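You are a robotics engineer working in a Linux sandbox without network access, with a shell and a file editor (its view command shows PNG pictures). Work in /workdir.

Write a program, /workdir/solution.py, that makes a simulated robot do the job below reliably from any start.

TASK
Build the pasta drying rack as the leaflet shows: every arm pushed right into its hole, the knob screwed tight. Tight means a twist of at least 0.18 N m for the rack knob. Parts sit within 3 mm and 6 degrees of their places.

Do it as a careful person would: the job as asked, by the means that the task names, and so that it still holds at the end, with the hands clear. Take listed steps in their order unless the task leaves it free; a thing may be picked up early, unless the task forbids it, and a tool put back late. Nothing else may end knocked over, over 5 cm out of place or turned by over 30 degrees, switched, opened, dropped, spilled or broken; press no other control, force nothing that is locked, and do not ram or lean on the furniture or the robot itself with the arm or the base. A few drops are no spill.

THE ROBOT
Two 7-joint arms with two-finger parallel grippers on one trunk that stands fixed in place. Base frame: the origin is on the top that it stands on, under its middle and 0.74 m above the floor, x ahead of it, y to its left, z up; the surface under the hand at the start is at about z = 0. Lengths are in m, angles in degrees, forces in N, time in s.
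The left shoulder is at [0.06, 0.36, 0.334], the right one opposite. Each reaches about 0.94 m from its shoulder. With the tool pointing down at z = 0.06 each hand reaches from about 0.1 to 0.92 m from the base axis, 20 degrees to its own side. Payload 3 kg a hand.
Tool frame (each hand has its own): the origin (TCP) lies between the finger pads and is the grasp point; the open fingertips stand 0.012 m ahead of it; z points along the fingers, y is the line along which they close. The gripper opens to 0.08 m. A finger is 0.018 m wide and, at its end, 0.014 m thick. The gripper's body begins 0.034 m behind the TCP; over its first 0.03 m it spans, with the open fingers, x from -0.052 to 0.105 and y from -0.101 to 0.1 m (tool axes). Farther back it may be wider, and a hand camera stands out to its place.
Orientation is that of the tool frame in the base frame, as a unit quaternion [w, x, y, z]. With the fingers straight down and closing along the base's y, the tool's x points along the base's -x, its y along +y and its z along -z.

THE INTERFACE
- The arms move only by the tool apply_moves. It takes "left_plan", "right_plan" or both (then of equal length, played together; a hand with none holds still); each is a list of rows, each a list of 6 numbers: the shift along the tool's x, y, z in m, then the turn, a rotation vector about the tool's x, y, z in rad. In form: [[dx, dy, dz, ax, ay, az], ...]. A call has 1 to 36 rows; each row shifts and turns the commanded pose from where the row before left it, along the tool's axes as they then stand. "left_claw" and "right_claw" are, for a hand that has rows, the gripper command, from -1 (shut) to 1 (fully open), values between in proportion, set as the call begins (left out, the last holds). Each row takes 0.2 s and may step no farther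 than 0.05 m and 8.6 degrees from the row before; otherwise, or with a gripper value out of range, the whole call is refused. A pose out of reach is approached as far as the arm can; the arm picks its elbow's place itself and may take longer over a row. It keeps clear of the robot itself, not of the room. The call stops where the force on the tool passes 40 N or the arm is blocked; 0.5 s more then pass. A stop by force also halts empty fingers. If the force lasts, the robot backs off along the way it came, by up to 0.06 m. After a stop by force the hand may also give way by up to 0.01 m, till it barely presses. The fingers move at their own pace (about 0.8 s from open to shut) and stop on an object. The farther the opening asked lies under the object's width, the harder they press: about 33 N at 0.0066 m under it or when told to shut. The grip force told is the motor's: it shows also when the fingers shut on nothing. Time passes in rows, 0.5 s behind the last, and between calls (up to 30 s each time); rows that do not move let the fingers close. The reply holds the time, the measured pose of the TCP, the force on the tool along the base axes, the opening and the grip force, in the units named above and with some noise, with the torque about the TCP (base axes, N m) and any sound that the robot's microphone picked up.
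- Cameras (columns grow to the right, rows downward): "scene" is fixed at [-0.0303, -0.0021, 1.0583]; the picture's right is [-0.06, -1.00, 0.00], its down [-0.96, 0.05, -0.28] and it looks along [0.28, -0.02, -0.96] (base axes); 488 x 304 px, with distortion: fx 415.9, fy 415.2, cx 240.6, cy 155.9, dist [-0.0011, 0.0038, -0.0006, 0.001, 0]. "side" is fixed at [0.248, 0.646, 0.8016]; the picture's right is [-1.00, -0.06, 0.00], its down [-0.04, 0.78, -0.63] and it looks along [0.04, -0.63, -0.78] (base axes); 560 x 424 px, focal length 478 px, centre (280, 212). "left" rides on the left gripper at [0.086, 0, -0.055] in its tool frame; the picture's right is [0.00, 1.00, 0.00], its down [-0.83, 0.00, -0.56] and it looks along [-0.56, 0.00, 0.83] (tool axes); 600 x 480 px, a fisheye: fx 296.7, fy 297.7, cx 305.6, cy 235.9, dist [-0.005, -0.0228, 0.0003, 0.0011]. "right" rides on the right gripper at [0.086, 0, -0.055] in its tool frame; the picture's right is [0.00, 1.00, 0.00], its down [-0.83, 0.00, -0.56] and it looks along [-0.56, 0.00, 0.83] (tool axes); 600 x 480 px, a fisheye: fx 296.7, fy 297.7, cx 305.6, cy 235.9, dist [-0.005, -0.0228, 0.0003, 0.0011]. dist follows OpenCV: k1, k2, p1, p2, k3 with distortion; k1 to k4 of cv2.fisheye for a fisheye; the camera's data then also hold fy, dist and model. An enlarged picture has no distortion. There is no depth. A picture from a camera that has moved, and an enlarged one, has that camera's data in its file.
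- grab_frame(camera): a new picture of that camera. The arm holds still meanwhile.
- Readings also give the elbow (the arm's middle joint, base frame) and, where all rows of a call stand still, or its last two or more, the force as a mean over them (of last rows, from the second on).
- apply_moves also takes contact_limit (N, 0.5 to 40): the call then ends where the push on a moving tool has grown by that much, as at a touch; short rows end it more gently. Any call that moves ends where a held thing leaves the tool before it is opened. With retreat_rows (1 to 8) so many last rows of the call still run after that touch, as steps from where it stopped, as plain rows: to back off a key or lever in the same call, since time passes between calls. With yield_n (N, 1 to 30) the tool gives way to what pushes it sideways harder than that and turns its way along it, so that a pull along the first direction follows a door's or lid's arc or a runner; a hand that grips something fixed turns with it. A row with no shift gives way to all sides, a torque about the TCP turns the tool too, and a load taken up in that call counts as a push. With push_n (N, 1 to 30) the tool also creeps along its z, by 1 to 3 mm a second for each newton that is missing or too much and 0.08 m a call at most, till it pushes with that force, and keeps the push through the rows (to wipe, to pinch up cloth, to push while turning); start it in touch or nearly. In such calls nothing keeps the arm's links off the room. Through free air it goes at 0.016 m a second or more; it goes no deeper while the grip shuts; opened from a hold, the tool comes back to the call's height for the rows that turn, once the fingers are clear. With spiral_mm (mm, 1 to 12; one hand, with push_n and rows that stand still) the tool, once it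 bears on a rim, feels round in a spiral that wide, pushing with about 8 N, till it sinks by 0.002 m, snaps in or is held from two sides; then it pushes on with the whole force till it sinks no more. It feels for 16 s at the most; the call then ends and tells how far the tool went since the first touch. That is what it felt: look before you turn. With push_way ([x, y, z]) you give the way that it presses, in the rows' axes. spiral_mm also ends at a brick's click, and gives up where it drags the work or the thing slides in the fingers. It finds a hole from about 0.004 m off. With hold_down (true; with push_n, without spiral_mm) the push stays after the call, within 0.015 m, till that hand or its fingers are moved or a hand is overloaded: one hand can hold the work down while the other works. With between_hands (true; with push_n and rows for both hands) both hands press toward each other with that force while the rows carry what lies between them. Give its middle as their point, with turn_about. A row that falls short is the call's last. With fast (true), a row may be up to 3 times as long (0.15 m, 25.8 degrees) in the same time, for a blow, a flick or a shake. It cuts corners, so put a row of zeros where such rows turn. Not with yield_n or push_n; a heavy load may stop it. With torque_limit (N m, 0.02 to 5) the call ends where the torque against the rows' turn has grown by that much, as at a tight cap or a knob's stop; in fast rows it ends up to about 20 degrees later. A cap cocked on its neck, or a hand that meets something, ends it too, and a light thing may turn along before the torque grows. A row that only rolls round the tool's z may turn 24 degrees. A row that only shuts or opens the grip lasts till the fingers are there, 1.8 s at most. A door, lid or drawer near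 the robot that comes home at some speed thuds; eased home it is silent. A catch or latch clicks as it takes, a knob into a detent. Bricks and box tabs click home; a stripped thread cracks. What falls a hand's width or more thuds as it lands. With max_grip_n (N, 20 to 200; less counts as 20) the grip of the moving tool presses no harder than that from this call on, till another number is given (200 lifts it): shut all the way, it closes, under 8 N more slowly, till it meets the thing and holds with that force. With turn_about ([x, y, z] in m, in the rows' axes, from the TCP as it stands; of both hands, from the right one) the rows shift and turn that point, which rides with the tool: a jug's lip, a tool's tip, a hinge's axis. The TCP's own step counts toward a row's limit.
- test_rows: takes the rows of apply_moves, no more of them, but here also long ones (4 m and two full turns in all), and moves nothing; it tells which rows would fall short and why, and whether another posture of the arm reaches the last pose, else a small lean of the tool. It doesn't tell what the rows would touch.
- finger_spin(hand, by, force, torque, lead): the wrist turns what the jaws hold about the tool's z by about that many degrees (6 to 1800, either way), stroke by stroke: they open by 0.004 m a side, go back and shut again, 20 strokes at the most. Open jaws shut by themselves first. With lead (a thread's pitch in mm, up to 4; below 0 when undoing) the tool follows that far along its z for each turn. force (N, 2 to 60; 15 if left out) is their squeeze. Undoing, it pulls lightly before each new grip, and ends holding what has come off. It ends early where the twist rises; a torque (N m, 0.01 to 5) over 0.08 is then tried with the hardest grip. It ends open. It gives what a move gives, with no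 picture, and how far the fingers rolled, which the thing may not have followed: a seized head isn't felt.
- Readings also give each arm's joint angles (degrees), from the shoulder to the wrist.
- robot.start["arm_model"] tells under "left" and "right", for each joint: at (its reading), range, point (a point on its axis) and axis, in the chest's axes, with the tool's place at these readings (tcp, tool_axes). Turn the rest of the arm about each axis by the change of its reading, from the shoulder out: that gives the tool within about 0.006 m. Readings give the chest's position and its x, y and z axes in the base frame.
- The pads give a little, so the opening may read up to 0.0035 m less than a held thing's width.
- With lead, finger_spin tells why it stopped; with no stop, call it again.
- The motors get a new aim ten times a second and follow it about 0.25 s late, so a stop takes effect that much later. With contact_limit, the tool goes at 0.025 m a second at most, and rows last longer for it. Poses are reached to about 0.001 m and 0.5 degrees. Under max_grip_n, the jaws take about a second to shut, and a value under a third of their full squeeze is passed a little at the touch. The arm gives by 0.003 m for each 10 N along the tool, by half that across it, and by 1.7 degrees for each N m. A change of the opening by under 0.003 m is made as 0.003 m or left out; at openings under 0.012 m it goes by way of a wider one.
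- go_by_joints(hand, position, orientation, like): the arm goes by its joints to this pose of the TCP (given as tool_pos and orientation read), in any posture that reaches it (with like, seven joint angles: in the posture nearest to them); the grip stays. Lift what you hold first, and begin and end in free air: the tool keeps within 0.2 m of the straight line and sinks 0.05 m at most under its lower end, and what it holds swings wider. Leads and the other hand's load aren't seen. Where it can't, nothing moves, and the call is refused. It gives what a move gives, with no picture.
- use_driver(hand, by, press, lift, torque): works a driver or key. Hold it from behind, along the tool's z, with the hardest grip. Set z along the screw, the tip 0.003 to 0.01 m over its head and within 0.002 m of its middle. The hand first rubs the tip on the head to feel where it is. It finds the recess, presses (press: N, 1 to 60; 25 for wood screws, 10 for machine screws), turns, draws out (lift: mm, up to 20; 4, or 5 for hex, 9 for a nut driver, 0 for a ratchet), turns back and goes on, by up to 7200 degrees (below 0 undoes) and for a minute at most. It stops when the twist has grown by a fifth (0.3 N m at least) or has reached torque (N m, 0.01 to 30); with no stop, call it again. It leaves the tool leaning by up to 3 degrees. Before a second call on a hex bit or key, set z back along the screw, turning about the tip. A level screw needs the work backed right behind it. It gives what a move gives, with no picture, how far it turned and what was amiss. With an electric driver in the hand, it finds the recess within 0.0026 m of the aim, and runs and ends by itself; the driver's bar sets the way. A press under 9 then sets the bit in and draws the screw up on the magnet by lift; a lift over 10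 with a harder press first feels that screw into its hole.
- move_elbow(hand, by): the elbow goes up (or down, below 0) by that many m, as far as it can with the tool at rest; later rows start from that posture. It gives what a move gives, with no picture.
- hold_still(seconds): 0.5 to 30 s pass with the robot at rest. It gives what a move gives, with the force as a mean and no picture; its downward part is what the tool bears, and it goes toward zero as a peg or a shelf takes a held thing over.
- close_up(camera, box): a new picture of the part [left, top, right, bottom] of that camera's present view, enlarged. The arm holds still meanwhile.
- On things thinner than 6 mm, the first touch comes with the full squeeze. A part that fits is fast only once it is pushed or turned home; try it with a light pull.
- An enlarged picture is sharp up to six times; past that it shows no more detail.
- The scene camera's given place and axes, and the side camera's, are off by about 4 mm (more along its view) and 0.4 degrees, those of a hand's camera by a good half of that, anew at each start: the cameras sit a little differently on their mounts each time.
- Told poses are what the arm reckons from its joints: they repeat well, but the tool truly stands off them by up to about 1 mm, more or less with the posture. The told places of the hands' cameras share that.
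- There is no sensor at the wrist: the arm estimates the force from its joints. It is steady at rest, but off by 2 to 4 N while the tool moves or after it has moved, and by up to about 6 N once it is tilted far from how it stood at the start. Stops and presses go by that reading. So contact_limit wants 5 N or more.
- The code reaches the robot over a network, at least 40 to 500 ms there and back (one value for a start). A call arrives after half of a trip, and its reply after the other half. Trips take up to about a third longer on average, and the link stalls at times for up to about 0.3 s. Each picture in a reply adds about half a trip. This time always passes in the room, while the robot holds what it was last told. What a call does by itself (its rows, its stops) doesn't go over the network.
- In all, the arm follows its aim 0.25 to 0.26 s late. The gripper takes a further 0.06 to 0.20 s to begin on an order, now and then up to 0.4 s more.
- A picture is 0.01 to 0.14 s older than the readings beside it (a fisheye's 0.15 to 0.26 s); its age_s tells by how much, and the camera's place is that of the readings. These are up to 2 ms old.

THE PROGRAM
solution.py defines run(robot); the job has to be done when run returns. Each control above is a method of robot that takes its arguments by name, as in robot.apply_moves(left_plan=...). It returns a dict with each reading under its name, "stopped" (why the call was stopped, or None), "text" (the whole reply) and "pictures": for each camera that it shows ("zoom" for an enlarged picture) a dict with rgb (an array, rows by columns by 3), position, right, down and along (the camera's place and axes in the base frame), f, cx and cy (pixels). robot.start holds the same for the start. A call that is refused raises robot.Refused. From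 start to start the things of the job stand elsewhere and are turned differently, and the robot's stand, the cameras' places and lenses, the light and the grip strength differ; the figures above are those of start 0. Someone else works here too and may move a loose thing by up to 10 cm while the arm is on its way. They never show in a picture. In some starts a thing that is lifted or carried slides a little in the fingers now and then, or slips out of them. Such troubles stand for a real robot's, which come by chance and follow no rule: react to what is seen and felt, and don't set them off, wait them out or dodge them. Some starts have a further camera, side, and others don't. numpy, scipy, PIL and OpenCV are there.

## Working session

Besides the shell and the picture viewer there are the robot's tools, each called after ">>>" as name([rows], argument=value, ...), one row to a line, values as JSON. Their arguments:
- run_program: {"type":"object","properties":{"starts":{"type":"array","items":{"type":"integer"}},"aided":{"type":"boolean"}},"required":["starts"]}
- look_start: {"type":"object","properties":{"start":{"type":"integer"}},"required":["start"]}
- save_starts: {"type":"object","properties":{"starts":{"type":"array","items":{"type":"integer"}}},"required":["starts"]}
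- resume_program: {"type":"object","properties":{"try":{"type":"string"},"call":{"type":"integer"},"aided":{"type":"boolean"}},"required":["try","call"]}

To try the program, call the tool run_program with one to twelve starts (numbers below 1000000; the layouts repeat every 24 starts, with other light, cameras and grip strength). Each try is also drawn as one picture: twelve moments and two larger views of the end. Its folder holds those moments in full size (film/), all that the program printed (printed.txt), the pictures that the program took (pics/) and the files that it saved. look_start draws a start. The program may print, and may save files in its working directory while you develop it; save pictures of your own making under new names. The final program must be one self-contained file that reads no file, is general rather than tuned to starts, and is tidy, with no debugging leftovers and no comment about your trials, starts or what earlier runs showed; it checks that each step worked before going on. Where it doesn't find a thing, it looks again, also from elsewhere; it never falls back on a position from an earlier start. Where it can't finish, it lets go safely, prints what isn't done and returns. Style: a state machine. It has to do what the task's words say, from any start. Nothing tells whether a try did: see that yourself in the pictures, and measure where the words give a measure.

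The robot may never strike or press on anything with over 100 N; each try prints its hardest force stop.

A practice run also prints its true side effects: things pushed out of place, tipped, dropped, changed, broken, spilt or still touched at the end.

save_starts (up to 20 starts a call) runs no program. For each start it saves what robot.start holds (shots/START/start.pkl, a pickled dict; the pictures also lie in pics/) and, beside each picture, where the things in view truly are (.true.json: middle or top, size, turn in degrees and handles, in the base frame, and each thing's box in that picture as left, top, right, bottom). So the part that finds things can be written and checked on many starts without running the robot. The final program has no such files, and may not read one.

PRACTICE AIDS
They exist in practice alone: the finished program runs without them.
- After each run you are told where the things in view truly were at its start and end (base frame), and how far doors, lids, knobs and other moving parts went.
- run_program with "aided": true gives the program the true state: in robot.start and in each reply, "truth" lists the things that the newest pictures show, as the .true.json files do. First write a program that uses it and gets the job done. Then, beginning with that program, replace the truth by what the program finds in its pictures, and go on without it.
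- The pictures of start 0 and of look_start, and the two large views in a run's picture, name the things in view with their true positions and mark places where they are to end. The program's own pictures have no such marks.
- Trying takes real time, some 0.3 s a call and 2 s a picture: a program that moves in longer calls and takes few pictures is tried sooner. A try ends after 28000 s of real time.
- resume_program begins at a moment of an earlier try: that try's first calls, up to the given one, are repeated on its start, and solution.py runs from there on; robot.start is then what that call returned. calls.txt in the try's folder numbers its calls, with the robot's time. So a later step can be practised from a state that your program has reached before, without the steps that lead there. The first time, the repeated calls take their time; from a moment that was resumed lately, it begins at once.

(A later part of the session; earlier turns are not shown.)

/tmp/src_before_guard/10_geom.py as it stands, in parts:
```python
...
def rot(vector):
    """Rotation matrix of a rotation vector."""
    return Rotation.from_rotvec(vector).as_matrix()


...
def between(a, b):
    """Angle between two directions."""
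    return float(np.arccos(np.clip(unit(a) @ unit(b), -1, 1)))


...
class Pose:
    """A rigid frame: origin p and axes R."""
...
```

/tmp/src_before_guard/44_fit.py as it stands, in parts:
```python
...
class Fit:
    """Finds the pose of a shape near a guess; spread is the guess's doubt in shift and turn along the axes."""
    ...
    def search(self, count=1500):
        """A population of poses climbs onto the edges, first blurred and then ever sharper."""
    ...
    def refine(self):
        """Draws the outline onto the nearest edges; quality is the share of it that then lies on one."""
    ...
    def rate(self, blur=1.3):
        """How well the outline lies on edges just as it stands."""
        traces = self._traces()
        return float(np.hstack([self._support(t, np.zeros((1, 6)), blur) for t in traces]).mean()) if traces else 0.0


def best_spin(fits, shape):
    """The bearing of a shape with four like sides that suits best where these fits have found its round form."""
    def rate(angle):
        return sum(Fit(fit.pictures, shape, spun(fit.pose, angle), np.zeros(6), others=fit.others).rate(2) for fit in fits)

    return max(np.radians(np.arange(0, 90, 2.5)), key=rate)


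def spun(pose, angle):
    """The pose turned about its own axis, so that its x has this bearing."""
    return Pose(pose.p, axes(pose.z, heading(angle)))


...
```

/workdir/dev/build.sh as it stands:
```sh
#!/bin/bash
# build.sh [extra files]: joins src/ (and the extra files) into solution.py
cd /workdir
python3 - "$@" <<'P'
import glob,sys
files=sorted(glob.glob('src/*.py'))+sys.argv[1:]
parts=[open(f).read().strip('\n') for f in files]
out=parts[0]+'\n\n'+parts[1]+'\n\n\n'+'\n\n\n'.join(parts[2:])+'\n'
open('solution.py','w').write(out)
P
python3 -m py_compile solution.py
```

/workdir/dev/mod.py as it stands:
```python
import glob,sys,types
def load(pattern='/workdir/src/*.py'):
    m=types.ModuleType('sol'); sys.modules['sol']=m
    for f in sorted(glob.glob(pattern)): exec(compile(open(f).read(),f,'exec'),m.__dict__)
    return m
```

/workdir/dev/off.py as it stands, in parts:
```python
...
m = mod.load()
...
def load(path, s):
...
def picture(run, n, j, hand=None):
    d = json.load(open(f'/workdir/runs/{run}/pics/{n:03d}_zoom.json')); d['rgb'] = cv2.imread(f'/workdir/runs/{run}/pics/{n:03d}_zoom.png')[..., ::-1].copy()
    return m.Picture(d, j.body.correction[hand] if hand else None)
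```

```bash
cd /workdir; cat src/48_find.py; sed -n 1,200p src/44_fit.py; cat /tmp/simA.txt /tmp/simB.txt | cut -c1-420 | grep -E '^(8|9|10|19|20|21|22) '
```

```text
# ---------------------------------------------------------------- finding things


def level_grid(low, high, pitch, height):
    """Points in a level plane; rows run along y and columns along x."""
    x, y = np.meshgrid(np.arange(low[0], high[0], pitch), np.arange(low[1], high[1], pitch))
    return np.dstack([x, y, np.full_like(x, height)])


def warmth(rgb):
    """How far a colour is from blue toward red, whatever its brightness; wood is warm."""
    return np.log((rgb[..., 0] + 4.0) / (rgb[..., 2] + 4.0))


def greenness(rgb):
    return np.log((rgb[..., 1] + 4.0) / (rgb[..., 0] + 4.0))


def colours_at(picture, points):
    return sample(picture.rgb, np.clip(picture.project(points), 0, picture.size - 1)[None])[0]


def find_leaflet(pictures):
    """The pose of the leaflet's middle, its z up the slope, where a pale sheet of its size best stands out."""
    slope, rng = axes(np.cos(LEAFLET_LEAN) * heading(0) + np.sin(LEAFLET_LEAN) * UP, heading(0)), np.random.default_rng(0)
    sides = np.repeat([(0, 1, 0), (0, -1, 0), (0, 0, 1), (0, 0, -1)], 10, 0)
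    border = (sides + np.tile(np.linspace(-0.9, 0.9, 10), 4)[:, None] * sides[:, [0, 2, 1]]) * LEAFLET_SIZE / 2
    middle = slope[:, 2] * LEAFLET_SIZE[2] / 2
    pale = [np.log(smooth(picture.rgb.min(2).astype(np.float32), 1) + 4) for picture in pictures]
    feet = level_grid((0.35, -0.5), (0.7, 0.5), 0.012, 0.0).reshape(-1, 3)  # x, y and turn
    for margin in (0.02, 0.015, 0.01, 0.007, 0.005):
        turns, contrast = rot(feet[:, 2:] * UP).transpose(0, 2, 1), 0
        inner, outer = ((middle + (border + e * sides) @ slope.T) @ turns + feet[:, None] * (1, 1, 0) for e in (-margin, margin))
        for picture, image in zip(pictures, pale):
            step = sample(image, picture.project(inner)) - sample(image, picture.project(outer))
            contrast += (np.clip(step, -0.4, 0.4) * picture.frames(outer)).mean(1)
        likeliest = feet[np.argsort(-contrast)[:100]]
        feet = np.repeat(likeliest, 20, 0) + margin * rng.normal(size=(2000, 3)) * (0.5, 0.5, 2)
    return Pose(flat(likeliest[0]), rot(likeliest[0, 2] * UP)) * Pose(middle, slope)


def table_edge(pictures, outward, distances, sideways, hiding):
    """How far in this direction the warm tabletop ends."""
    grid = distances[:, None, None] * outward + sideways[:, None] * np.cross(UP, outward)
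    steps, count = 0, 10
    for picture in pictures:
        seen = picture.shows(grid.reshape(-1, 3), hiding).reshape(grid.shape[:2])
        tone = warmth(sample(smooth(picture.rgb.astype(np.float32), 1), picture.project(grid)))
        steps += (np.clip(tone[:-4] - tone[4:], -0.15, 0.15) * (seen[:-4] & seen[4:])).sum(1)
        count += (seen[:-4] & seen[4:]).sum(1)
    return float(distances[2 + np.argmax(np.convolve(steps / count, (1, 2, 3, 2, 1), "same"))])


class Room:
    """The tabletop's extent, and the walls and the leaflet that stand where it ends."""

    def __init__(self, pictures):
        self.leaflet = find_leaflet(pictures)
        easel = Obstacles(boxes=[(self.leaflet * Pose((0.1, 0, 0)), LEAFLET_SIZE / 2 + (0.102, 0.005, 0.003))])
        outward, across = np.arange(0.4, 1.1, 0.005), np.arange(-0.5, 0.5, 0.01)
        self.front = table_edge(pictures, heading(0), outward[30:], across, easel)
        along = np.arange(0.2, self.front, 0.01)
        self.left = table_edge(pictures[:1], heading(np.pi / 2), outward, -along, easel)
        self.right = -table_edge(pictures[1:], heading(-np.pi / 2), outward, along, easel)
        self.solids = Obstacles(planes=[(UP, 0.0), (-heading(0), -self.front), (heading(np.pi / 2), self.right)])
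        self.solids += self._overhang(0.25, 0.72) + self._overhang(0.12, 0.58) + easel + POLE

    def _overhang(self, depth, height):
        """Space by the front wall that is kept free for a shelf."""
        return Obstacles(boxes=[(Pose((self.front, 0, height + 0.5)), np.array([depth, 2, 0.5]))])

    def holds(self, points):
        """Which of the points lie over the open table."""
        return self.solids.distance(points * (1, 1, 0) + 0.02 * UP) > 0.005


class Overhead:
    """A picture redrawn as the table would look from straight above, in which shapes are sought by their outlines."""

    HEIGHT = 0.022

    def __init__(self, picture, room, pitch=0.001):
        self.picture, self.pitch = picture, pitch
        coarse = level_grid((-0.15, -1.0), (0.8, 0.8), 0.01, self.HEIGHT).reshape(-1, 3)
        coarse = coarse[room.holds(coarse) & (unit(picture.frame.p - coarse)[:, 2] > 0.6)]
        coarse = coarse[picture.shows(coarse)]
        self.empty = len(coarse) < 10
        if self.empty:
            return
        low = coarse.min(0)[:2] - 0.02
        self.grid = level_grid(low, coarse.max(0)[:2] + 0.02, pitch, self.HEIGHT)
        marks = np.zeros(self.grid.shape[:2], np.uint8)
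        marks[tuple(np.round((coarse[:, :2] - low) / pitch).astype(int).T[::-1])] = 1
        self.seen = (cv2.dilate(marks, np.ones((int(0.011 / pitch) + 1,) * 2)) > 0) & picture.frames(self.grid)
        self.rgb = sample(smooth(picture.rgb.astype(np.float32), 0.6), picture.project(self.grid))
        field = Edges(self.rgb, 0.9).field(1.5) * self.seen[..., None]
        self.field = field / np.maximum(np.linalg.norm(field, axis=2, keepdims=True), 1)

    def guesses(self, shape, rests, count, least=0.25):
        """The likeliest poses of a shape that lies in one of these ways."""
        if self.empty:
            return []
        scores, heights = [], []
        for rest in rests:
            points, tangents = shape.outline(rest.inverse()(5 * UP + 0.01))
            points, tangents = rest(points), tangents @ rest.R.T
            low = points[:, 2] < rest.p[2] + 0.03
            points, normals = points[low], doubled(unit(np.cross(tangents[low], UP)[:, :2]))
            cells = np.round(points[:, 1::-1] / self.pitch).astype(int)
            half = np.abs(cells).max(0)
            kernel = np.zeros((*(2 * half + 1), 2), np.float32)
            np.add.at(kernel, tuple((cells + half).T), normals / len(points))
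            scores.append(sum(cv2.filter2D(self.field[..., k], -1, kernel[..., k], borderType=cv2.BORDER_CONSTANT)
                              for k in range(2)))
            heights.append(points[:, 2].mean())
        which, best = np.argmax(scores, 0), np.max(scores, 0) * self.seen
        peak = (best >= cv2.dilate(best, np.ones((17, 17)))) & (best > least)
        eye, out = self.picture.frame.p, []
        for row, column in np.argwhere(peak)[np.argsort(-best[peak])][:count]:
            k = which[row, column]
            place = eye + (self.grid[row, column] - eye) * (eye[2] - heights[k]) / (eye[2] - self.HEIGHT)
            out.append((best[row, column], rests[k].shifted(flat(place))))
        return out


def leaning(height, tilt, count, period=2 * np.pi):
    """Poses at this height whose axes lean by the tilt, all round."""
    return [Pose(height * UP, rot(tilt * heading(angle))) for angle in np.arange(count) * period / count]


# How the parts usually lie: kind, resting poses, doubt along the part's own axes, and guesses to try in a picture.
USUAL_RESTS = [
    (WHITE, leaning(0.017, 0, 1), (0.004, 0.004, 0.005, 0.12, 0.12, 0), 4),
    (SPACER, leaning(0.015, 0, 1) + leaning(0.017, 0.45, 8), (0.004, 0.004, 0.005, 0.15, 0.15, 0), 4),
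    (KNOB, leaning(0.021, 0, 1), (0.004, 0.004, 0.005, 0.05, 0.05, 0), 3),
    (ARM, [Pose(0.02 * UP, axes(heading(angle), UP)) for angle in np.arange(45) * np.pi / 45],
     (0.007, 0.005, 0.007, 0.03, 0.02, 0), 12),
]
# How they may lie after a fall.
ODD_RESTS = [
    (WHITE, leaning(0.017, np.pi, 1), (0.004, 0.004, 0.005, 0.15, 0.15, 0), 3),
    (WHITE, leaning(0.022, 0.4, 8), (0.004, 0.004, 0.006, 0.15, 0.15, 0), 3),
    (WHITE, leaning(0.031, np.pi / 2, 24), (0.005, 0.005, 0.005, 0.1, 0.1, 0), 3),
    (SPACER, leaning(0.018, np.pi / 2, 12, np.pi), (0.005, 0.005, 0.005, 0.15, 0.15, 0), 5),
    (KNOB, leaning(0.021, np.pi, 1), (0.004, 0.004, 0.005, 0.1, 0.1, 0), 3),
    (KNOB, leaning(0.019, np.pi / 2, 24), (0.005, 0.005, 0.005, 0.15, 0.15, 0), 5),
    (ARM, [Pose(0.011 * UP, pose.R) for pose in USUAL_RESTS[-1][1]], (0.009, 0.007, 0.009, 0.04, 0.1, 0), 12),
]


def kind_by_colour(picture, kind, pose):
    """Tells the hubs apart by their rims, which have no glare, and the other parts from what is not of wood."""
    if kind in HUBS:
        shade = np.median(greenness(colours_at(picture, pose(ring(kind.radius - 0.002, kind.half - 0.0015, 32)[0]))))
        return GREEN if shade > 0.08 else RED if shade < -0.65 else WHITE
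    inside = np.vstack([ring(0.65 * kind.radius, z, 8)[0] for z in np.linspace(-0.85, 0.85, 9) * kind.half])
    return kind if np.percentile(warmth(colours_at(picture, pose(inside))), 20) > 0.45 else None


def find_parts(picture, room, rests):
    """The parts that lie wholly in the picture; the same one may be found more than once."""
    overhead, parts = Overhead(picture, room), []
    for kind, poses, spread, count in rests:
        for score, guess in overhead.guesses(kind.rough, poses, count):
            fit = Fit([picture], kind.rough, guess, spread, guess.R).search(480)
            if fit.quality > 0.58 and fit.seen > 0.92 and (kind is not ARM or fit.ends > 0.25):
                if found := kind_by_colour(picture, kind, fit.pose):
                    parts.append(Part(found, fit.pose, fit.quality + score / 2))
    return parts
# ---------------------------------------------------------------- fitting shapes to pictures


class Trace:
    """A shape's outline in one picture, and how it moves with small shifts and turns along the given axes."""

    def __init__(self, picture, shape, pose, along, others):
        points, tangents = shape.outline(pose.inverse()(picture.frame.p))
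        points, tangents = pose(points), tangents @ pose.R.T
        self.total = len(points)
        seen = picture.shows(points, others)
        points, tangents = points[seen], tangents[seen]
        self.picture, self.points, self.pixels = picture, points, picture.project(points)
        slope = np.stack([picture.project(points + step) - self.pixels for step in 1e-5 * np.eye(3)], -1) / 1e-5
        self.normals = unit(np.einsum("nij,nj->ni", slope, tangents)[:, ::-1] * (1, -1) + 1e-12)
        lever = np.stack([np.cross(axis, points - pose.p) for axis in along.T], -1)
        self.motion = np.concatenate([slope @ along, slope @ lever], 2)
        self.across = np.einsum("ni,nik->nk", self.normals, self.motion)


class Fit:
    """Finds the pose of a shape near a guess; spread is the guess's doubt in shift and turn along the axes."""

    def __init__(self, pictures, shape, guess, spread, along=None, others=None):
        self.pictures, self.shape, self.others = pictures, shape, others
        self.guess = self.pose = guess
        self.spread = np.maximum(spread, 1e-6)
        self.along = np.eye(3) if along is None else along
        self.quality = self.ends = self.seen = 0.0
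        self.covariance = np.diag(self.spread ** 2)

    def _traces(self):
        traces = [Trace(picture, self.shape, self.pose, self.along, self.others) for picture in self.pictures]
        return [trace for trace in traces if len(trace.points) >= 8]

    def offset(self):
        return np.concatenate([(self.pose.p - self.guess.p) @ self.along, rotvec(self.pose.R @ self.guess.R.T) @ self.along])

    def _step(self, step):
        self.pose = self.pose.turned(self.along @ step[3:]).shifted(self.along @ step[:3])

    def search(self, count=1500):
        """A population of poses climbs onto the edges, first blurred and then ever sharper."""
        rng = np.random.default_rng(0)
        for doubt in (1.0, 0.3):
            traces = self._traces()
            if not traces:
                break
            motion = np.vstack([trace.across for trace in traces])
            stiffness = motion.T @ motion / len(motion)
            reach = doubt * np.sqrt(np.trace(stiffness * np.outer(self.spread, self.spread)))
            offset, steps = self.offset(), rng.normal(size=(count, 6)) * self.spread * doubt
            steps[0] = 0
            for blur in [b for b in (8, 8, 5, 5, 3) if b < reach / 3] + [3, 2, 2, 1.3]:
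                score = np.hstack([self._support(trace, steps, blur) for trace in traces]).mean(1)
                score -= 0.004 * (((steps + offset) / self.spread) ** 2).sum(1)
                best = steps[np.argsort(-score)[:count // 12]]
                jitter = np.linalg.cholesky(np.linalg.inv(4 * stiffness / blur ** 2 + np.diag(4 / self.spread ** 2)))
                steps = np.vstack([best, np.repeat(best, 11, 0) + rng.normal(size=(11 * len(best), 6)) @ jitter.T])
            self._step(best[0])
        return self.refine()

    @staticmethod
    def _support(trace, steps, blur):
        some = slice(None, None, len(trace.points) // 120 + 1)
        pixels = trace.pixels[some] + (steps @ trace.motion[some].reshape(-1, 6).T).reshape(len(steps), -1, 2)
        return trace.picture.edges.support(pixels, trace.normals[some], blur)

    def refine(self):
        """Draws the outline onto the nearest edges; quality is the share of it that then lies on one."""
        for reach in (4, 3, 2, 2):
            traces = self._traces()
            if not traces:
                self.quality = self.ends = self.seen = 0.0
                break
            found = [trace.picture.edges.nearest(trace.pixels, trace.normals, reach) for trace in traces]
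            miss, clear = np.hstack(found)
            motion, step = np.vstack([trace.across for trace in traces]), np.zeros(6)
            for _ in range(4):
                weight = clear / (1 + ((miss - motion @ step) / (0.4 * reach)) ** 2) ** 2 / 2
                matrix = motion.T @ (motion * weight[:, None]) + np.diag(self.spread ** -2.0)
                step = np.linalg.solve(matrix, motion.T @ (weight * miss) - self.offset() / self.spread ** 2)
            self._step(step)
            hits = clear / (1 + ((miss - motion @ step) / 1.5) ** 4)
            height = (np.vstack([trace.points for trace in traces]) - self.pose.p) @ self.pose.z
            self.quality = float(hits.mean())
            self.ends = min(np.mean(hits[end]) if end.any() else 0.0
                            for end in (height < self.shape.bottom + 0.002, height > self.shape.top - 0.002))
            self.seen = max(len(trace.points) / trace.total for trace in traces)
            self.covariance = np.linalg.inv(matrix)
        return self

    def rate(self, blur=1.3):
        """How well the outline lies on edges just as it stands."""
        traces = self._traces()
        return float(np.hstack([self._support(t, np.zeros((1, 6)), blur) for t in traces]).mean()) if traces else 0.0


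def best_spin(fits, shape):
    """The bearing of a shape with four like sides that suits best where these fits have found its round form."""
    def rate(angle):
        return sum(Fit(fit.pictures, shape, spun(fit.pose, angle), np.zeros(6), others=fit.others).rate(2) for fit in fits)

    return max(np.radians(np.arange(0, 90, 2.5)), key=rate)


def spun(pose, angle):
    """The pose turned about its own axis, so that its x has this bearing."""
    return Pose(pose.p, axes(pose.z, heading(angle)))


def square_bearing(fits, shape):
    """How a shape with four like sides is turned, from fits of its round form in several views."""
    rough, doubt = best_spin(fits, shape), (0.0003, 0.0003, 0.0003, 0.001, 0.001, 0.05)
    fits = [Fit(fit.pictures, shape, spun(fit.pose, rough), doubt, others=fit.others).refine() for fit in fits]
    return rough + np.average([fit.offset()[5] for fit in fits], weights=[1 / fit.covariance[5, 5] for fit in fits])


def mount_error(fits):
    """The error of a hand camera's mount, from free fits of the stand, which truly stands upright on the table."""
    rows = [np.eye(6, 8) / np.array([0.0015, 0.0015, 0.005, 0.004, 0.004, 0.004])[:, None]]
    misses = [np.zeros(6)]
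    for fit in fits:
        camera = fit.pictures[0].frame
        lever = np.cross(camera.R.T, fit.pose.p - camera.p).T
        effect = np.block([[camera.R, lever], [np.zeros((3, 3)), camera.R]])[:5]
        arm_error = effect @ np.diag([0.0003 ** 2] * 3 + [0.0008 ** 2] * 3) @ effect.T
        weight = np.linalg.inv(np.linalg.cholesky(fit.covariance[:5, :5] + arm_error))
        rows.append(weight @ np.hstack([effect, -np.eye(5, 2)]))
        misses.append(-weight @ np.concatenate([fit.pose.p - flat(fits[0].pose.p), np.cross(UP, fit.pose.z)[:2]]))
    error = np.linalg.lstsq(np.vstack(rows), np.concatenate(misses), rcond=None)[0]
    return Pose(error[:3], rot(error[3:6]))
```

```bash
cd /workdir; cat src/42_shape.py | sed -n 60,124p; ls runs/040_start28/pics | head -20; grep -E 'CHOOSE -> PICK (white|red|knob|green)|fit pick' runs/040_start28/log.txt | grep -A1 CHOOSE | cut -c1-120 | head -20; cat /tmp/simA.txt /tmp/simB.txt | cut -c1-420 | grep -E '^(8|9|10|19|20|21|22) '
```

```text
        for side in (-1, 1):
            angle = bearing(eye) + side * np.arccos(cosine)
            outward = np.hstack([np.cos(angle), np.sin(angle), 0 * angle])
            points.append(radius * outward + height * UP)
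            tangents.append(out * UP - up * outward)
        points, tangents = np.vstack(points), np.vstack(tangents)
        way = unit(eye - points)
        ray = points[:, None] + way[:, None] * np.geomspace(0.002, self.top - self.bottom, 24)[:, None]
        bulk = np.interp(ray[..., 2], self.solid[:, 1], self.solid[:, 0], left=0, right=0)
        free = (np.hypot(ray[..., 0], ray[..., 1]) >= bulk - 0.0004).all(1) & (np.abs((way * tangents).sum(1)) < 0.97)
        return points[free], tangents[free]


def bevelled(r, h, low, high):
    """The skin of a cylinder with a bevel at each end."""
    return [(0, -h), (r - low, -h), (r, low - h), (r, h - high), (r - high, h), (0, h)]


def side_hole(angle):
    """The rim of a hub's side hole."""
    across, height, _ = ring(HOLE_RIM, 0, 28)[0].T
    depth = np.sqrt(HUB_RADIUS ** 2 - across ** 2)
    turn = rot(angle * UP).T
    points = np.column_stack([depth, across, height]) @ turn
    tangents = unit(np.column_stack([across * height / depth, -height, across])) @ turn
    return crease(points, tangents, unit(points * (1, 1, 0)))


def hub_shape(twist=None, square_hole=True):
    """A hub, with its square hole along the axes and its side holes at a twist to it; without a twist, plain."""
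    r, h, marks = HUB_RADIUS, HUB_HEIGHT / 2, []
    if twist is not None:
        marks = [side_hole(twist + k * np.pi / 2) for k in range(4)] + [square(HUB_SQUARE, h, UP)] * square_hole
    return Shape([bevelled(r, h, 0.0008, 0.003)], marks, rounded=[-h, 0.0008 - h])


def stand_shape(post=True):
    body = [(0, 0), (BASE_RADIUS, 0), (BASE_RADIUS, BASE_HEIGHT - 0.0025), (BASE_RADIUS - 0.002, BASE_HEIGHT),
            (0.0199, BASE_HEIGHT), (0.016, SEAT_HEIGHT), (0.005, SEAT_HEIGHT)]
    stud = [(0.004, POST_TOP), (0.004, STUD_TOP - 0.0014), (0.003, STUD_TOP), (0, STUD_TOP)]
    edges = []
    for angle in np.arange(4) * np.pi / 2:
        for side in (-1, 1):
            corner = POST_SIDE / 2 * heading(angle) + side * (POST_SIDE / 2 - POST_BEVEL) * heading(angle + np.pi / 2)
            edges.append(straight(corner + (SEAT_HEIGHT + 0.04) * UP, corner + POST_TOP * UP,
                                  heading(angle), heading(angle + side * np.pi / 4)))
    return Shape([body, stud], soft=edges * post, solid=body + [(0.005, POST_TOP)] + stud)


def spacer_shape():
    r, h, b = SPACER_RADIUS, SPACER_HEIGHT / 2, SPACER_BORE
    bores = [crease(points, np.cross(UP, out), side * UP) for side in (-1, 1)
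             for points, out in (ring(b + 0.001, side * h, 24), ring(b, side * (h - 0.001), 24))]
    return Shape([bevelled(r, h, 0.0007, 0.0007)], bores, rounded=[0.0007 - h, h - 0.0007], step=0.002)


def dowel_shape(middle=0.0):
    skin = np.array(bevelled(DOWEL_RADIUS, DOWEL_LENGTH / 2, 0.0015, 0.0015)) + (0, middle)
    return Shape([skin], rounded=skin[2:4, 1])


def knob_shape():
    r, h = KNOB_RADIUS, KNOB_HEIGHT / 2
    skin = [(0, -h), (0.014, -h), (0.014, -0.005), (r, 0), (r, 0.011), (0.012, h), (0, h)]
    return Shape([skin], rounded=[0, 0.011], step=0.002)
000_left.json
000_left.png
000_right.json
000_right.png
000_scene.json
000_scene.png
000_side.json
000_side.png
006_left.json
006_left.png
007_right.json
007_right.png
008_left.json
008_left.png
009_zoom.json
009_zoom.png
014_zoom.json
014_zoom.png
015_zoom.json
015_zoom.png
  392  179.9 c101 CHOOSE -> PICK knob [215.9, -535.6, 19.8] right SET_DOWN None score 0.38 q[-39.0, 1.0, -8.0, 159.0, -1
  396  185.1 c104   fit pick q0.88 s1.00 p[212.4, -533.3, 25.4] d[-3.1, 2.0, 6.0] [3.4, 4.2, -0.0] yaw0.0 
  419  204.1 c116 CHOOSE -> PICK green hub [225.6, 27.0, 20.2] right THREAD None score 0.87 q[40.0, 7.0, 25.0, 153.0, -5
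  431  214.8 c122   fit pick q0.95 s1.00 p[225.4, 26.1, 21.3] d[-0.2, -0.9, 1.1] [-0.7, -1.0, -0.0] yaw-0.0 
--
  791  498.7 c304 CHOOSE -> PICK white hub [85.3, 213.9, 13.0] right THREAD None score -0.00 q[37.0, 32.0, 43.0, 137.0, 
  807  510.9 c311   fit pick q0.82 s1.00 p[85.4, 212.4, 13.2] d[0.1, -1.4, 0.3] [-4.4, -1.7, -0.0] yaw-0.0 
--
 1187  752.9 c478 CHOOSE -> PICK red hub [106.9, 108.3, 14.0] right THREAD None score 0.62 q[62.0, 22.0, 15.0, 128.0, 13
 1194  759.3 c482   fit pick q0.93 s1.00 p[106.4, 108.2, 13.1] d[-0.5, -0.1, -0.9] [1.7, -0.9, 0.0] yaw0.0 
--
 1740  980.0 c639 CHOOSE -> PICK knob [464.2, -604.3, 18.3] right SCREW None score 0.89 q[9.0, 17.0, -37.0, 142.0, 22.0,
 1756  988.5 c644   fit pick q0.74 s1.00 p[463.9, -604.0, 17.2] d[-0.2, 0.3, -1.1] [0.5, -0.2, 0.0] yaw0.0 
```

```bash
cd /workdir; pgrep -af sim.py; cat > dev/flip.py <<'P'
from off import *
import re,ast
for d in sorted(glob.glob('/workdir/runs/040_start*')):
    run=d.split('/')[-1]; L=open(d+'/log.txt').read().split('\n'); j=load(sorted(glob.glob(d+'/k*_CHOOSE.pkl'))[-1],0); out=[]
    for i,l in enumerate(L):
        g=re.search(r'CHOOSE -> PICK (white hub|red hub|knob) \[[^\]]*\] (\w+)',l)
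        if not g: continue
        f=next((x for x in L[i:i+8] if 'fit pick' in x),None)
        if not f or float(re.search(r' q([\d.]+)',f).group(1))<0.46: continue
        n=int(re.search(r' c(\d+)',f).group(1)); p=np.array(ast.literal_eval(re.search(r' p(\[[^\]]*\])',f).group(1)))/1000
        kind={'white hub':m.WHITE,'red hub':m.RED,'knob':m.KNOB}[g.group(1)]; pic=picture(run,n,j,g.group(2))
        r=[]
        for R in (np.eye(3),m.rot([np.pi,0,0])):
            fit=m.Fit([pic],kind.rough,m.Pose(p,R),(0.003,0.003,0.004,0.1,0.1,0),R).search()
            q0=fit.quality
            if kind in m.HUBS:
                pose=m.spun(fit.pose,m.best_spin([fit],kind.shape)); fit=m.Fit([pic],kind.shape,pose,(0.0005,0.0005,0.0005,0.01,0.01,0.04),pose.R).refine()
            r.append(f'{q0:.2f}>{fit.quality:.2f}')
        out.append(kind.name[:3]+' '+'|'.join(r))
    print(run,'; '.join(out),flush=True)
P
./py dev/flip.py
```

```text
  File "/workdir/dev/flip.py", line 11, in <module>
    kind={'white hub':m.WHITE,'red hub':m.RED,'knob':m.KNOB}[g.group(1)]; pic=picture(run,n,j,g.group(2))
                                                                              ~~~~~~~^^^^^^^^^^^^^^^^^^^^
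  File "/workdir/dev/off.py", line 36, in picture
    d = json.load(open(f'/workdir/runs/{run}/pics/{n:03d}_zoom.json')); d['rgb'] = cv2.imread(f'/workdir/runs/{run}/pics/{n:03d}_zoom.png')[..., ::-1].copy()
                  ~~~~^^^^^^^^^^^^^^^^^^^^^^^^^^^^^^^^^^^^^^^^^^^^^^^
FileNotFoundError: [Errno 2] No such file or directory: '/workdir/runs/040_start24/pics/129_zoom.json'
```

```bash
cd /workdir; ls runs/040_start24/pics | sed -n '60,90p' | tr '\n' ' '; ls runs/040_start24/pics | wc -l; grep -n -E '^ *(12[5-9]|13[0-2])\b' runs/040_start24/calls.txt | cut -c1-120; cat /tmp/simA.txt | tail -3 | cut -c1-300; ps -o etime,time,cmd -p 7777
```

```text
089_zoom.png 094_zoom.json 094_zoom.png 107_zoom.json 107_zoom.png 112_zoom.json 112_zoom.png 132_zoom.json 132_zoom.png 137_zoom.json 137_zoom.png 159_zoom.json 159_zoom.png 165_zoom.json 165_zoom.png 184_zoom.json 184_zoom.png 197_zoom.json 197_zoom.png 201_zoom.json 201_zoom.png 206_zoom.json 206_zoom.png 218_zoom.json 218_zoom.png 224_zoom.json 224_zoom.png 228_zoom.json 228_zoom.png 229_zoom.json 229_zoom.png 402
125:125 245.6 s go_by_joints
126:126 247.7 s go_by_joints
127:127 249.7 s go_by_joints
128:128 251.1 s apply_moves
129:129 251.3 s close_up
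130:130 252.8 s apply_moves
131:131 255.2 s apply_moves
132:132 257.1 s apply_moves
6 OK 62s stage spa[,0.32,-0.3,]l>[0.51 0.36]; stage spa[,0.22,-0.31]l>[0.51 0.4 ] | low [(-0.28, 'take arm[,0.38,-0.38]r'), (0.31, 'take kno[,0.28,-0.53]r'), (0.37, 'ins(2, 2)')]
7 OK 67s stand [ 0.242 -0.108]->[ 0.304 -0.097]; stage spa[,0.29,-0.26]l>[0.5  0.48]; stage kno[,0.22,-0.51]r>[ 0.5  -0.48] | low [(-0.39, 'take red[0.11,0.05]r'), (0.03, 'ins(2, 2)'), (0.24, 'ins(4, 2)')]
8 OK 57s stand [ 0.268 -0.135]->[ 0.288 -0.113]; stage spa[,0.25,-0.29]l>[0.5  0.46]; stage spa[,0.19,-0.43]r>[ 0.46 -0.56]; stage kno[,0.2,,-0.54]r>[ 0.5  -0.47] | low [(-0.7, 'take spa[,0.19,-0.43]r'), (0.19, 'ins(4, 2)'), (0.19, 'take spa[,0.25,-0.29]l')]
    ELAPSED     TIME CMD
```

```bash
cd /workdir; sed -i "s|        kind={'white hub'|        if not glob.glob(f'{d}/pics/{n:03d}_zoom.json'): continue\n        kind={'white hub'|" dev/flip.py; sed -i "s|runs/040_start\*|runs/0[34][069]_start*|" dev/flip.py; ./py dev/flip.py 2>&1 | tail -20
```

```text
039_start16 
039_start17 
039_start18 
039_start19 
039_start2 
039_start20 
039_start21 
039_start22 
040_start24 whi 0.00>0.00|0.00>0.00
040_start26 
040_start27 
040_start28 kno 0.00>0.00|0.00>0.00
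040_start29 whi 0.00>0.00|0.00>0.00
040_start30 red 0.00>0.00|0.00>0.00; kno 0.58>0.58|0.44>0.44
040_start31 
040_start32 whi 0.00>0.00|0.00>0.00; kno 0.00>0.00|0.00>0.00
040_start33 whi 0.00>0.00|0.00>0.00; red 0.00>0.00|0.00>0.00
040_start34 kno 0.00>0.00|0.00>0.00
040_start35 kno 0.00>0.00|0.00>0.00
040_start36 whi 0.00>0.00|0.00>0.00; kno 0.00>0.00|0.00>0.00
```

```bash
cd /workdir; cat > dev/flip.py <<'P'
from off import *
import re,ast
for d in sorted(glob.glob('/workdir/runs/040_start*')):
    run=d.split('/')[-1]; L=open(d+'/log.txt').read().split('\n'); j=load(sorted(glob.glob(d+'/k*_CHOOSE.pkl'))[-1],0); out=[]
    J={int(f.split('/')[-1].split('_')[0]):json.load(open(f)) for f in glob.glob(d+'/pics/*_zoom.json')}
    for i,l in enumerate(L):
        g=re.search(r'CHOOSE -> PICK (white hub|red hub|knob) \[[^\]]*\] (\w+)',l)
        if not g: continue
        f=next((x for x in L[i:i+8] if 'fit pick' in x),None)
        if not f or float(re.search(r' q([\d.]+)',f).group(1))<0.46: continue
        p=np.array(ast.literal_eval(re.search(r' p(\[[^\]]*\])',f).group(1)))/1000
        ns=[n for n,a in J.items() if 0.12<np.linalg.norm(p-a['position'])<0.19 and m.between(p-a['position'],a['along'])<0.12]
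        if not ns: continue
        n=min(ns)
        kind={'white hub':m.WHITE,'red hub':m.RED,'knob':m.KNOB}[g.group(1)]; pic=picture(run,n,j,g.group(2))
        r=[]
        for R in (np.eye(3),m.rot([np.pi,0,0])):
            fit=m.Fit([pic],kind.rough,m.Pose(p,R),(0.003,0.003,0.004,0.1,0.1,0),R).search()
            q0=fit.quality
            if kind in m.HUBS:
                pose=m.spun(fit.pose,m.best_spin([fit],kind.shape)); fit=m.Fit([pic],kind.shape,pose,(0.0005,0.0005,0.0005,0.01,0.01,0.04),pose.R).refine()
            r.append(f'{q0:.2f}>{fit.quality:.2f}')
        out.append(f'{kind.name[:3]}#{n} '+'|'.join(r))
    print(run,'; '.join(out),flush=True)
P
./py dev/flip.py 2>&1 | tail -20
```

```text
040_start24 red#159 0.89>0.90|0.91>0.68; kno#184 0.87>0.87|0.60>0.60; kno#184 0.87>0.87|0.62>0.62; whi#401 0.94>0.89|0.85>0.67; red#572 0.83>0.83|0.83>0.63; kno#717 0.72>0.72|0.26>0.26
040_start26 whi#346 0.91>0.90|0.98>0.81; red#528 0.92>0.91|0.96>0.96; kno#668 0.83>0.83|0.30>0.30
040_start27 whi#112 0.96>0.92|1.00>1.00; whi#112 0.96>0.92|1.00>1.00; whi#112 0.95>0.92|1.00>1.00; whi#112 0.95>0.92|1.00>1.00; whi#112 0.95>0.92|0.54>0.51
040_start28 kno#127 0.88>0.88|0.62>0.62; whi#352 0.83>0.82|0.75>0.61; red#530 0.93>0.94|0.99>0.99; kno#697 0.75>0.75|0.24>0.24
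040_start29 kno#116 0.99>0.99|0.71>0.71; whi#343 0.88>0.87|0.99>0.79; red#531 0.89>0.86|0.92>0.74; kno#676 0.79>0.79|0.25>0.25
040_start30 kno#152 0.90>0.90|0.58>0.58; whi#363 0.87>0.87|0.77>0.61; red#534 0.92>0.90|0.91>0.67; kno#674 0.73>0.73|0.22>0.22
040_start31 kno#130 0.93>0.93|0.30>0.30; whi#335 0.94>0.91|1.00>0.72; red#575 0.87>0.87|0.85>0.67; red#575 0.87>0.87|0.85>0.67; kno#773 0.79>0.79|0.29>0.29
040_start32 kno#148 0.77>0.77|0.41>0.41; whi#366 0.90>0.91|1.00>1.00; whi#380 0.86>0.85|0.97>0.76; red#569 0.87>0.83|0.96>0.79; kno#753 0.67>0.67|0.20>0.20
040_start33 kno#111 0.89>0.89|0.58>0.58; whi#324 0.82>0.86|0.99>0.99; red#510 0.81>0.77|0.70>0.54; kno#650 0.51>0.51|0.23>0.23
040_start34 kno#127 0.73>0.73|0.26>0.26; whi#337 0.90>0.92|1.00>1.00; red#523 0.94>0.95|1.00>1.00; kno#670 0.64>0.64|0.25>0.25
040_start35 kno#167 0.80>0.80|0.30>0.30; whi#367 0.83>0.83|0.97>0.76; red#544 0.90>0.88|0.93>0.74; kno#694 0.74>0.74|0.24>0.24
040_start36 kno#124 0.97>0.97|0.66>0.66; whi#336 0.97>0.97|1.00>1.00; red#516 0.94>0.90|0.94>0.74; kno#668 0.80>0.80|0.28>0.28
```

```bash
cd /workdir; cat > dev/flip2.py <<'P'
from off import *
import re,ast
ims=[]
for d in sorted(glob.glob('/workdir/runs/040_start*')):
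    run=d.split('/')[-1]; L=open(d+'/log.txt').read().split('\n'); j=load(sorted(glob.glob(d+'/k*_CHOOSE.pkl'))[-1],0); out=[]
    J={int(f.split('/')[-1].split('_')[0]):json.load(open(f)) for f in glob.glob(d+'/pics/*_zoom.json')}
    for i,l in enumerate(L):
        g=re.search(r'CHOOSE -> PICK (white hub|red hub) \[[^\]]*\] (\w+)',l)
        if not g: continue
        f=next((x for x in L[i:i+8] if 'fit pick' in x),None)
        if not f or float(re.search(r' q([\d.]+)',f).group(1))<0.46: continue
        p=np.array(ast.literal_eval(re.search(r' p(\[[^\]]*\])',f).group(1)))/1000
        ns=[n for n,a in J.items() if 0.12<np.linalg.norm(p-a['position'])<0.19 and m.between(p-a['position'],a['along'])<0.12]
        if not ns: continue
        n=min(ns)
        kind={'white hub':m.WHITE,'red hub':m.RED}[g.group(1)]; pic=picture(run,n,j,g.group(2)); ims.append(cv2.resize(pic.rgb,(300,300)))
        fit=m.Fit([pic],kind.rough,m.Pose(p),(0.003,0.003,0.004,0.1,0.1,0)).search(); r=[]
        for k in (kind, m.RED if kind is m.WHITE else m.WHITE):
            pose=m.spun(fit.pose,m.best_spin([fit],k.shape)); f2=m.Fit([pic],k.shape,pose,(0.0005,0.0005,0.0005,0.01,0.01,0.04),pose.R).refine()
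            r.append(f'{f2.quality:.2f}/{f2.rate():.2f}')
        out.append(f'{kind.name[:3]}#{n} '+'|'.join(r))
    print(run,'; '.join(out),flush=True)
ims=ims[:12]; cv2.imwrite('/workdir/dev/v.png',np.vstack([np.hstack(ims[k:k+4]) for k in (0,4,8)])[...,::-1])
P
./py dev/flip2.py 2>&1 | tail -20
```

```text
040_start24 red#159 0.90/0.83|0.78/0.72; whi#401 0.89/0.84|0.82/0.78; red#572 0.83/0.78|0.75/0.71
040_start26 whi#346 0.90/0.83|0.83/0.78; red#528 0.91/0.84|0.91/0.84
040_start27 whi#112 0.92/0.88|0.85/0.82; whi#112 0.92/0.88|0.85/0.82; whi#112 0.92/0.88|0.85/0.82; whi#112 0.92/0.88|0.85/0.82; whi#112 0.92/0.88|0.85/0.82
040_start28 whi#352 0.82/0.76|0.67/0.63; red#530 0.94/0.90|0.94/0.90
040_start29 whi#343 0.87/0.82|0.73/0.70; red#531 0.86/0.80|0.76/0.71
040_start30 whi#363 0.87/0.81|0.75/0.70; red#534 0.90/0.84|0.82/0.76
040_start31 whi#335 0.91/0.85|0.85/0.79; red#575 0.87/0.80|0.80/0.74; red#575 0.87/0.80|0.80/0.74
040_start32 whi#366 0.91/0.85|0.91/0.85; whi#380 0.85/0.80|0.73/0.67; red#569 0.83/0.79|0.76/0.72
040_start33 whi#324 0.86/0.79|0.86/0.79; red#510 0.77/0.72|0.67/0.62
040_start34 whi#337 0.92/0.88|0.92/0.88; red#523 0.95/0.89|0.95/0.89
040_start35 whi#367 0.83/0.78|0.72/0.67; red#544 0.88/0.83|0.75/0.69
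040_start36 whi#336 0.97/0.91|0.97/0.91; red#516 0.90/0.86|0.84/0.78
```

View /workdir/dev/v.png

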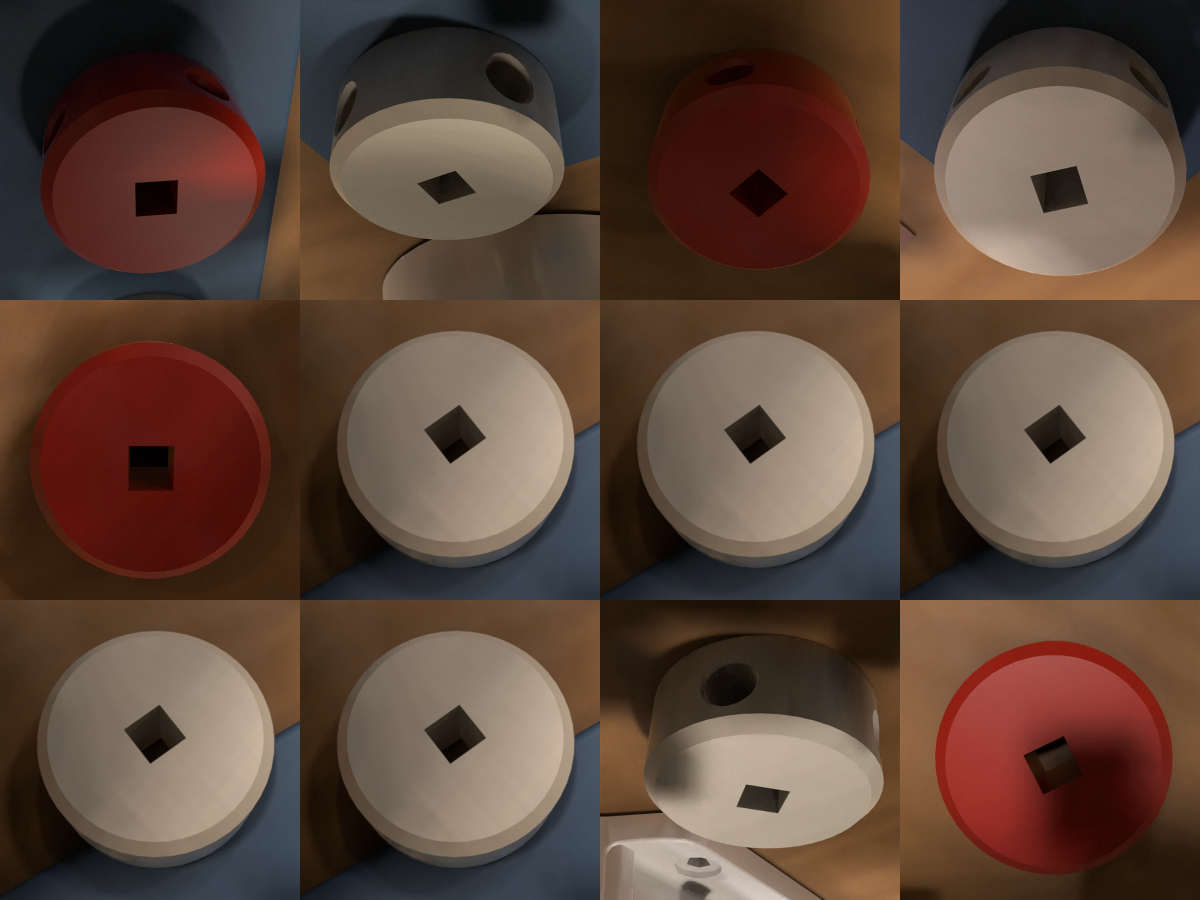

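```bash
cd /workdir; pkill -f dev/sim.py; cat /tmp/pat.py; dev/build.sh dev/hook.py /tmp/pat.py; ./py -c "
import ast;ast.parse(open('/workdir/solution.py').read())"
```

```text
PATIENCE = 4
```

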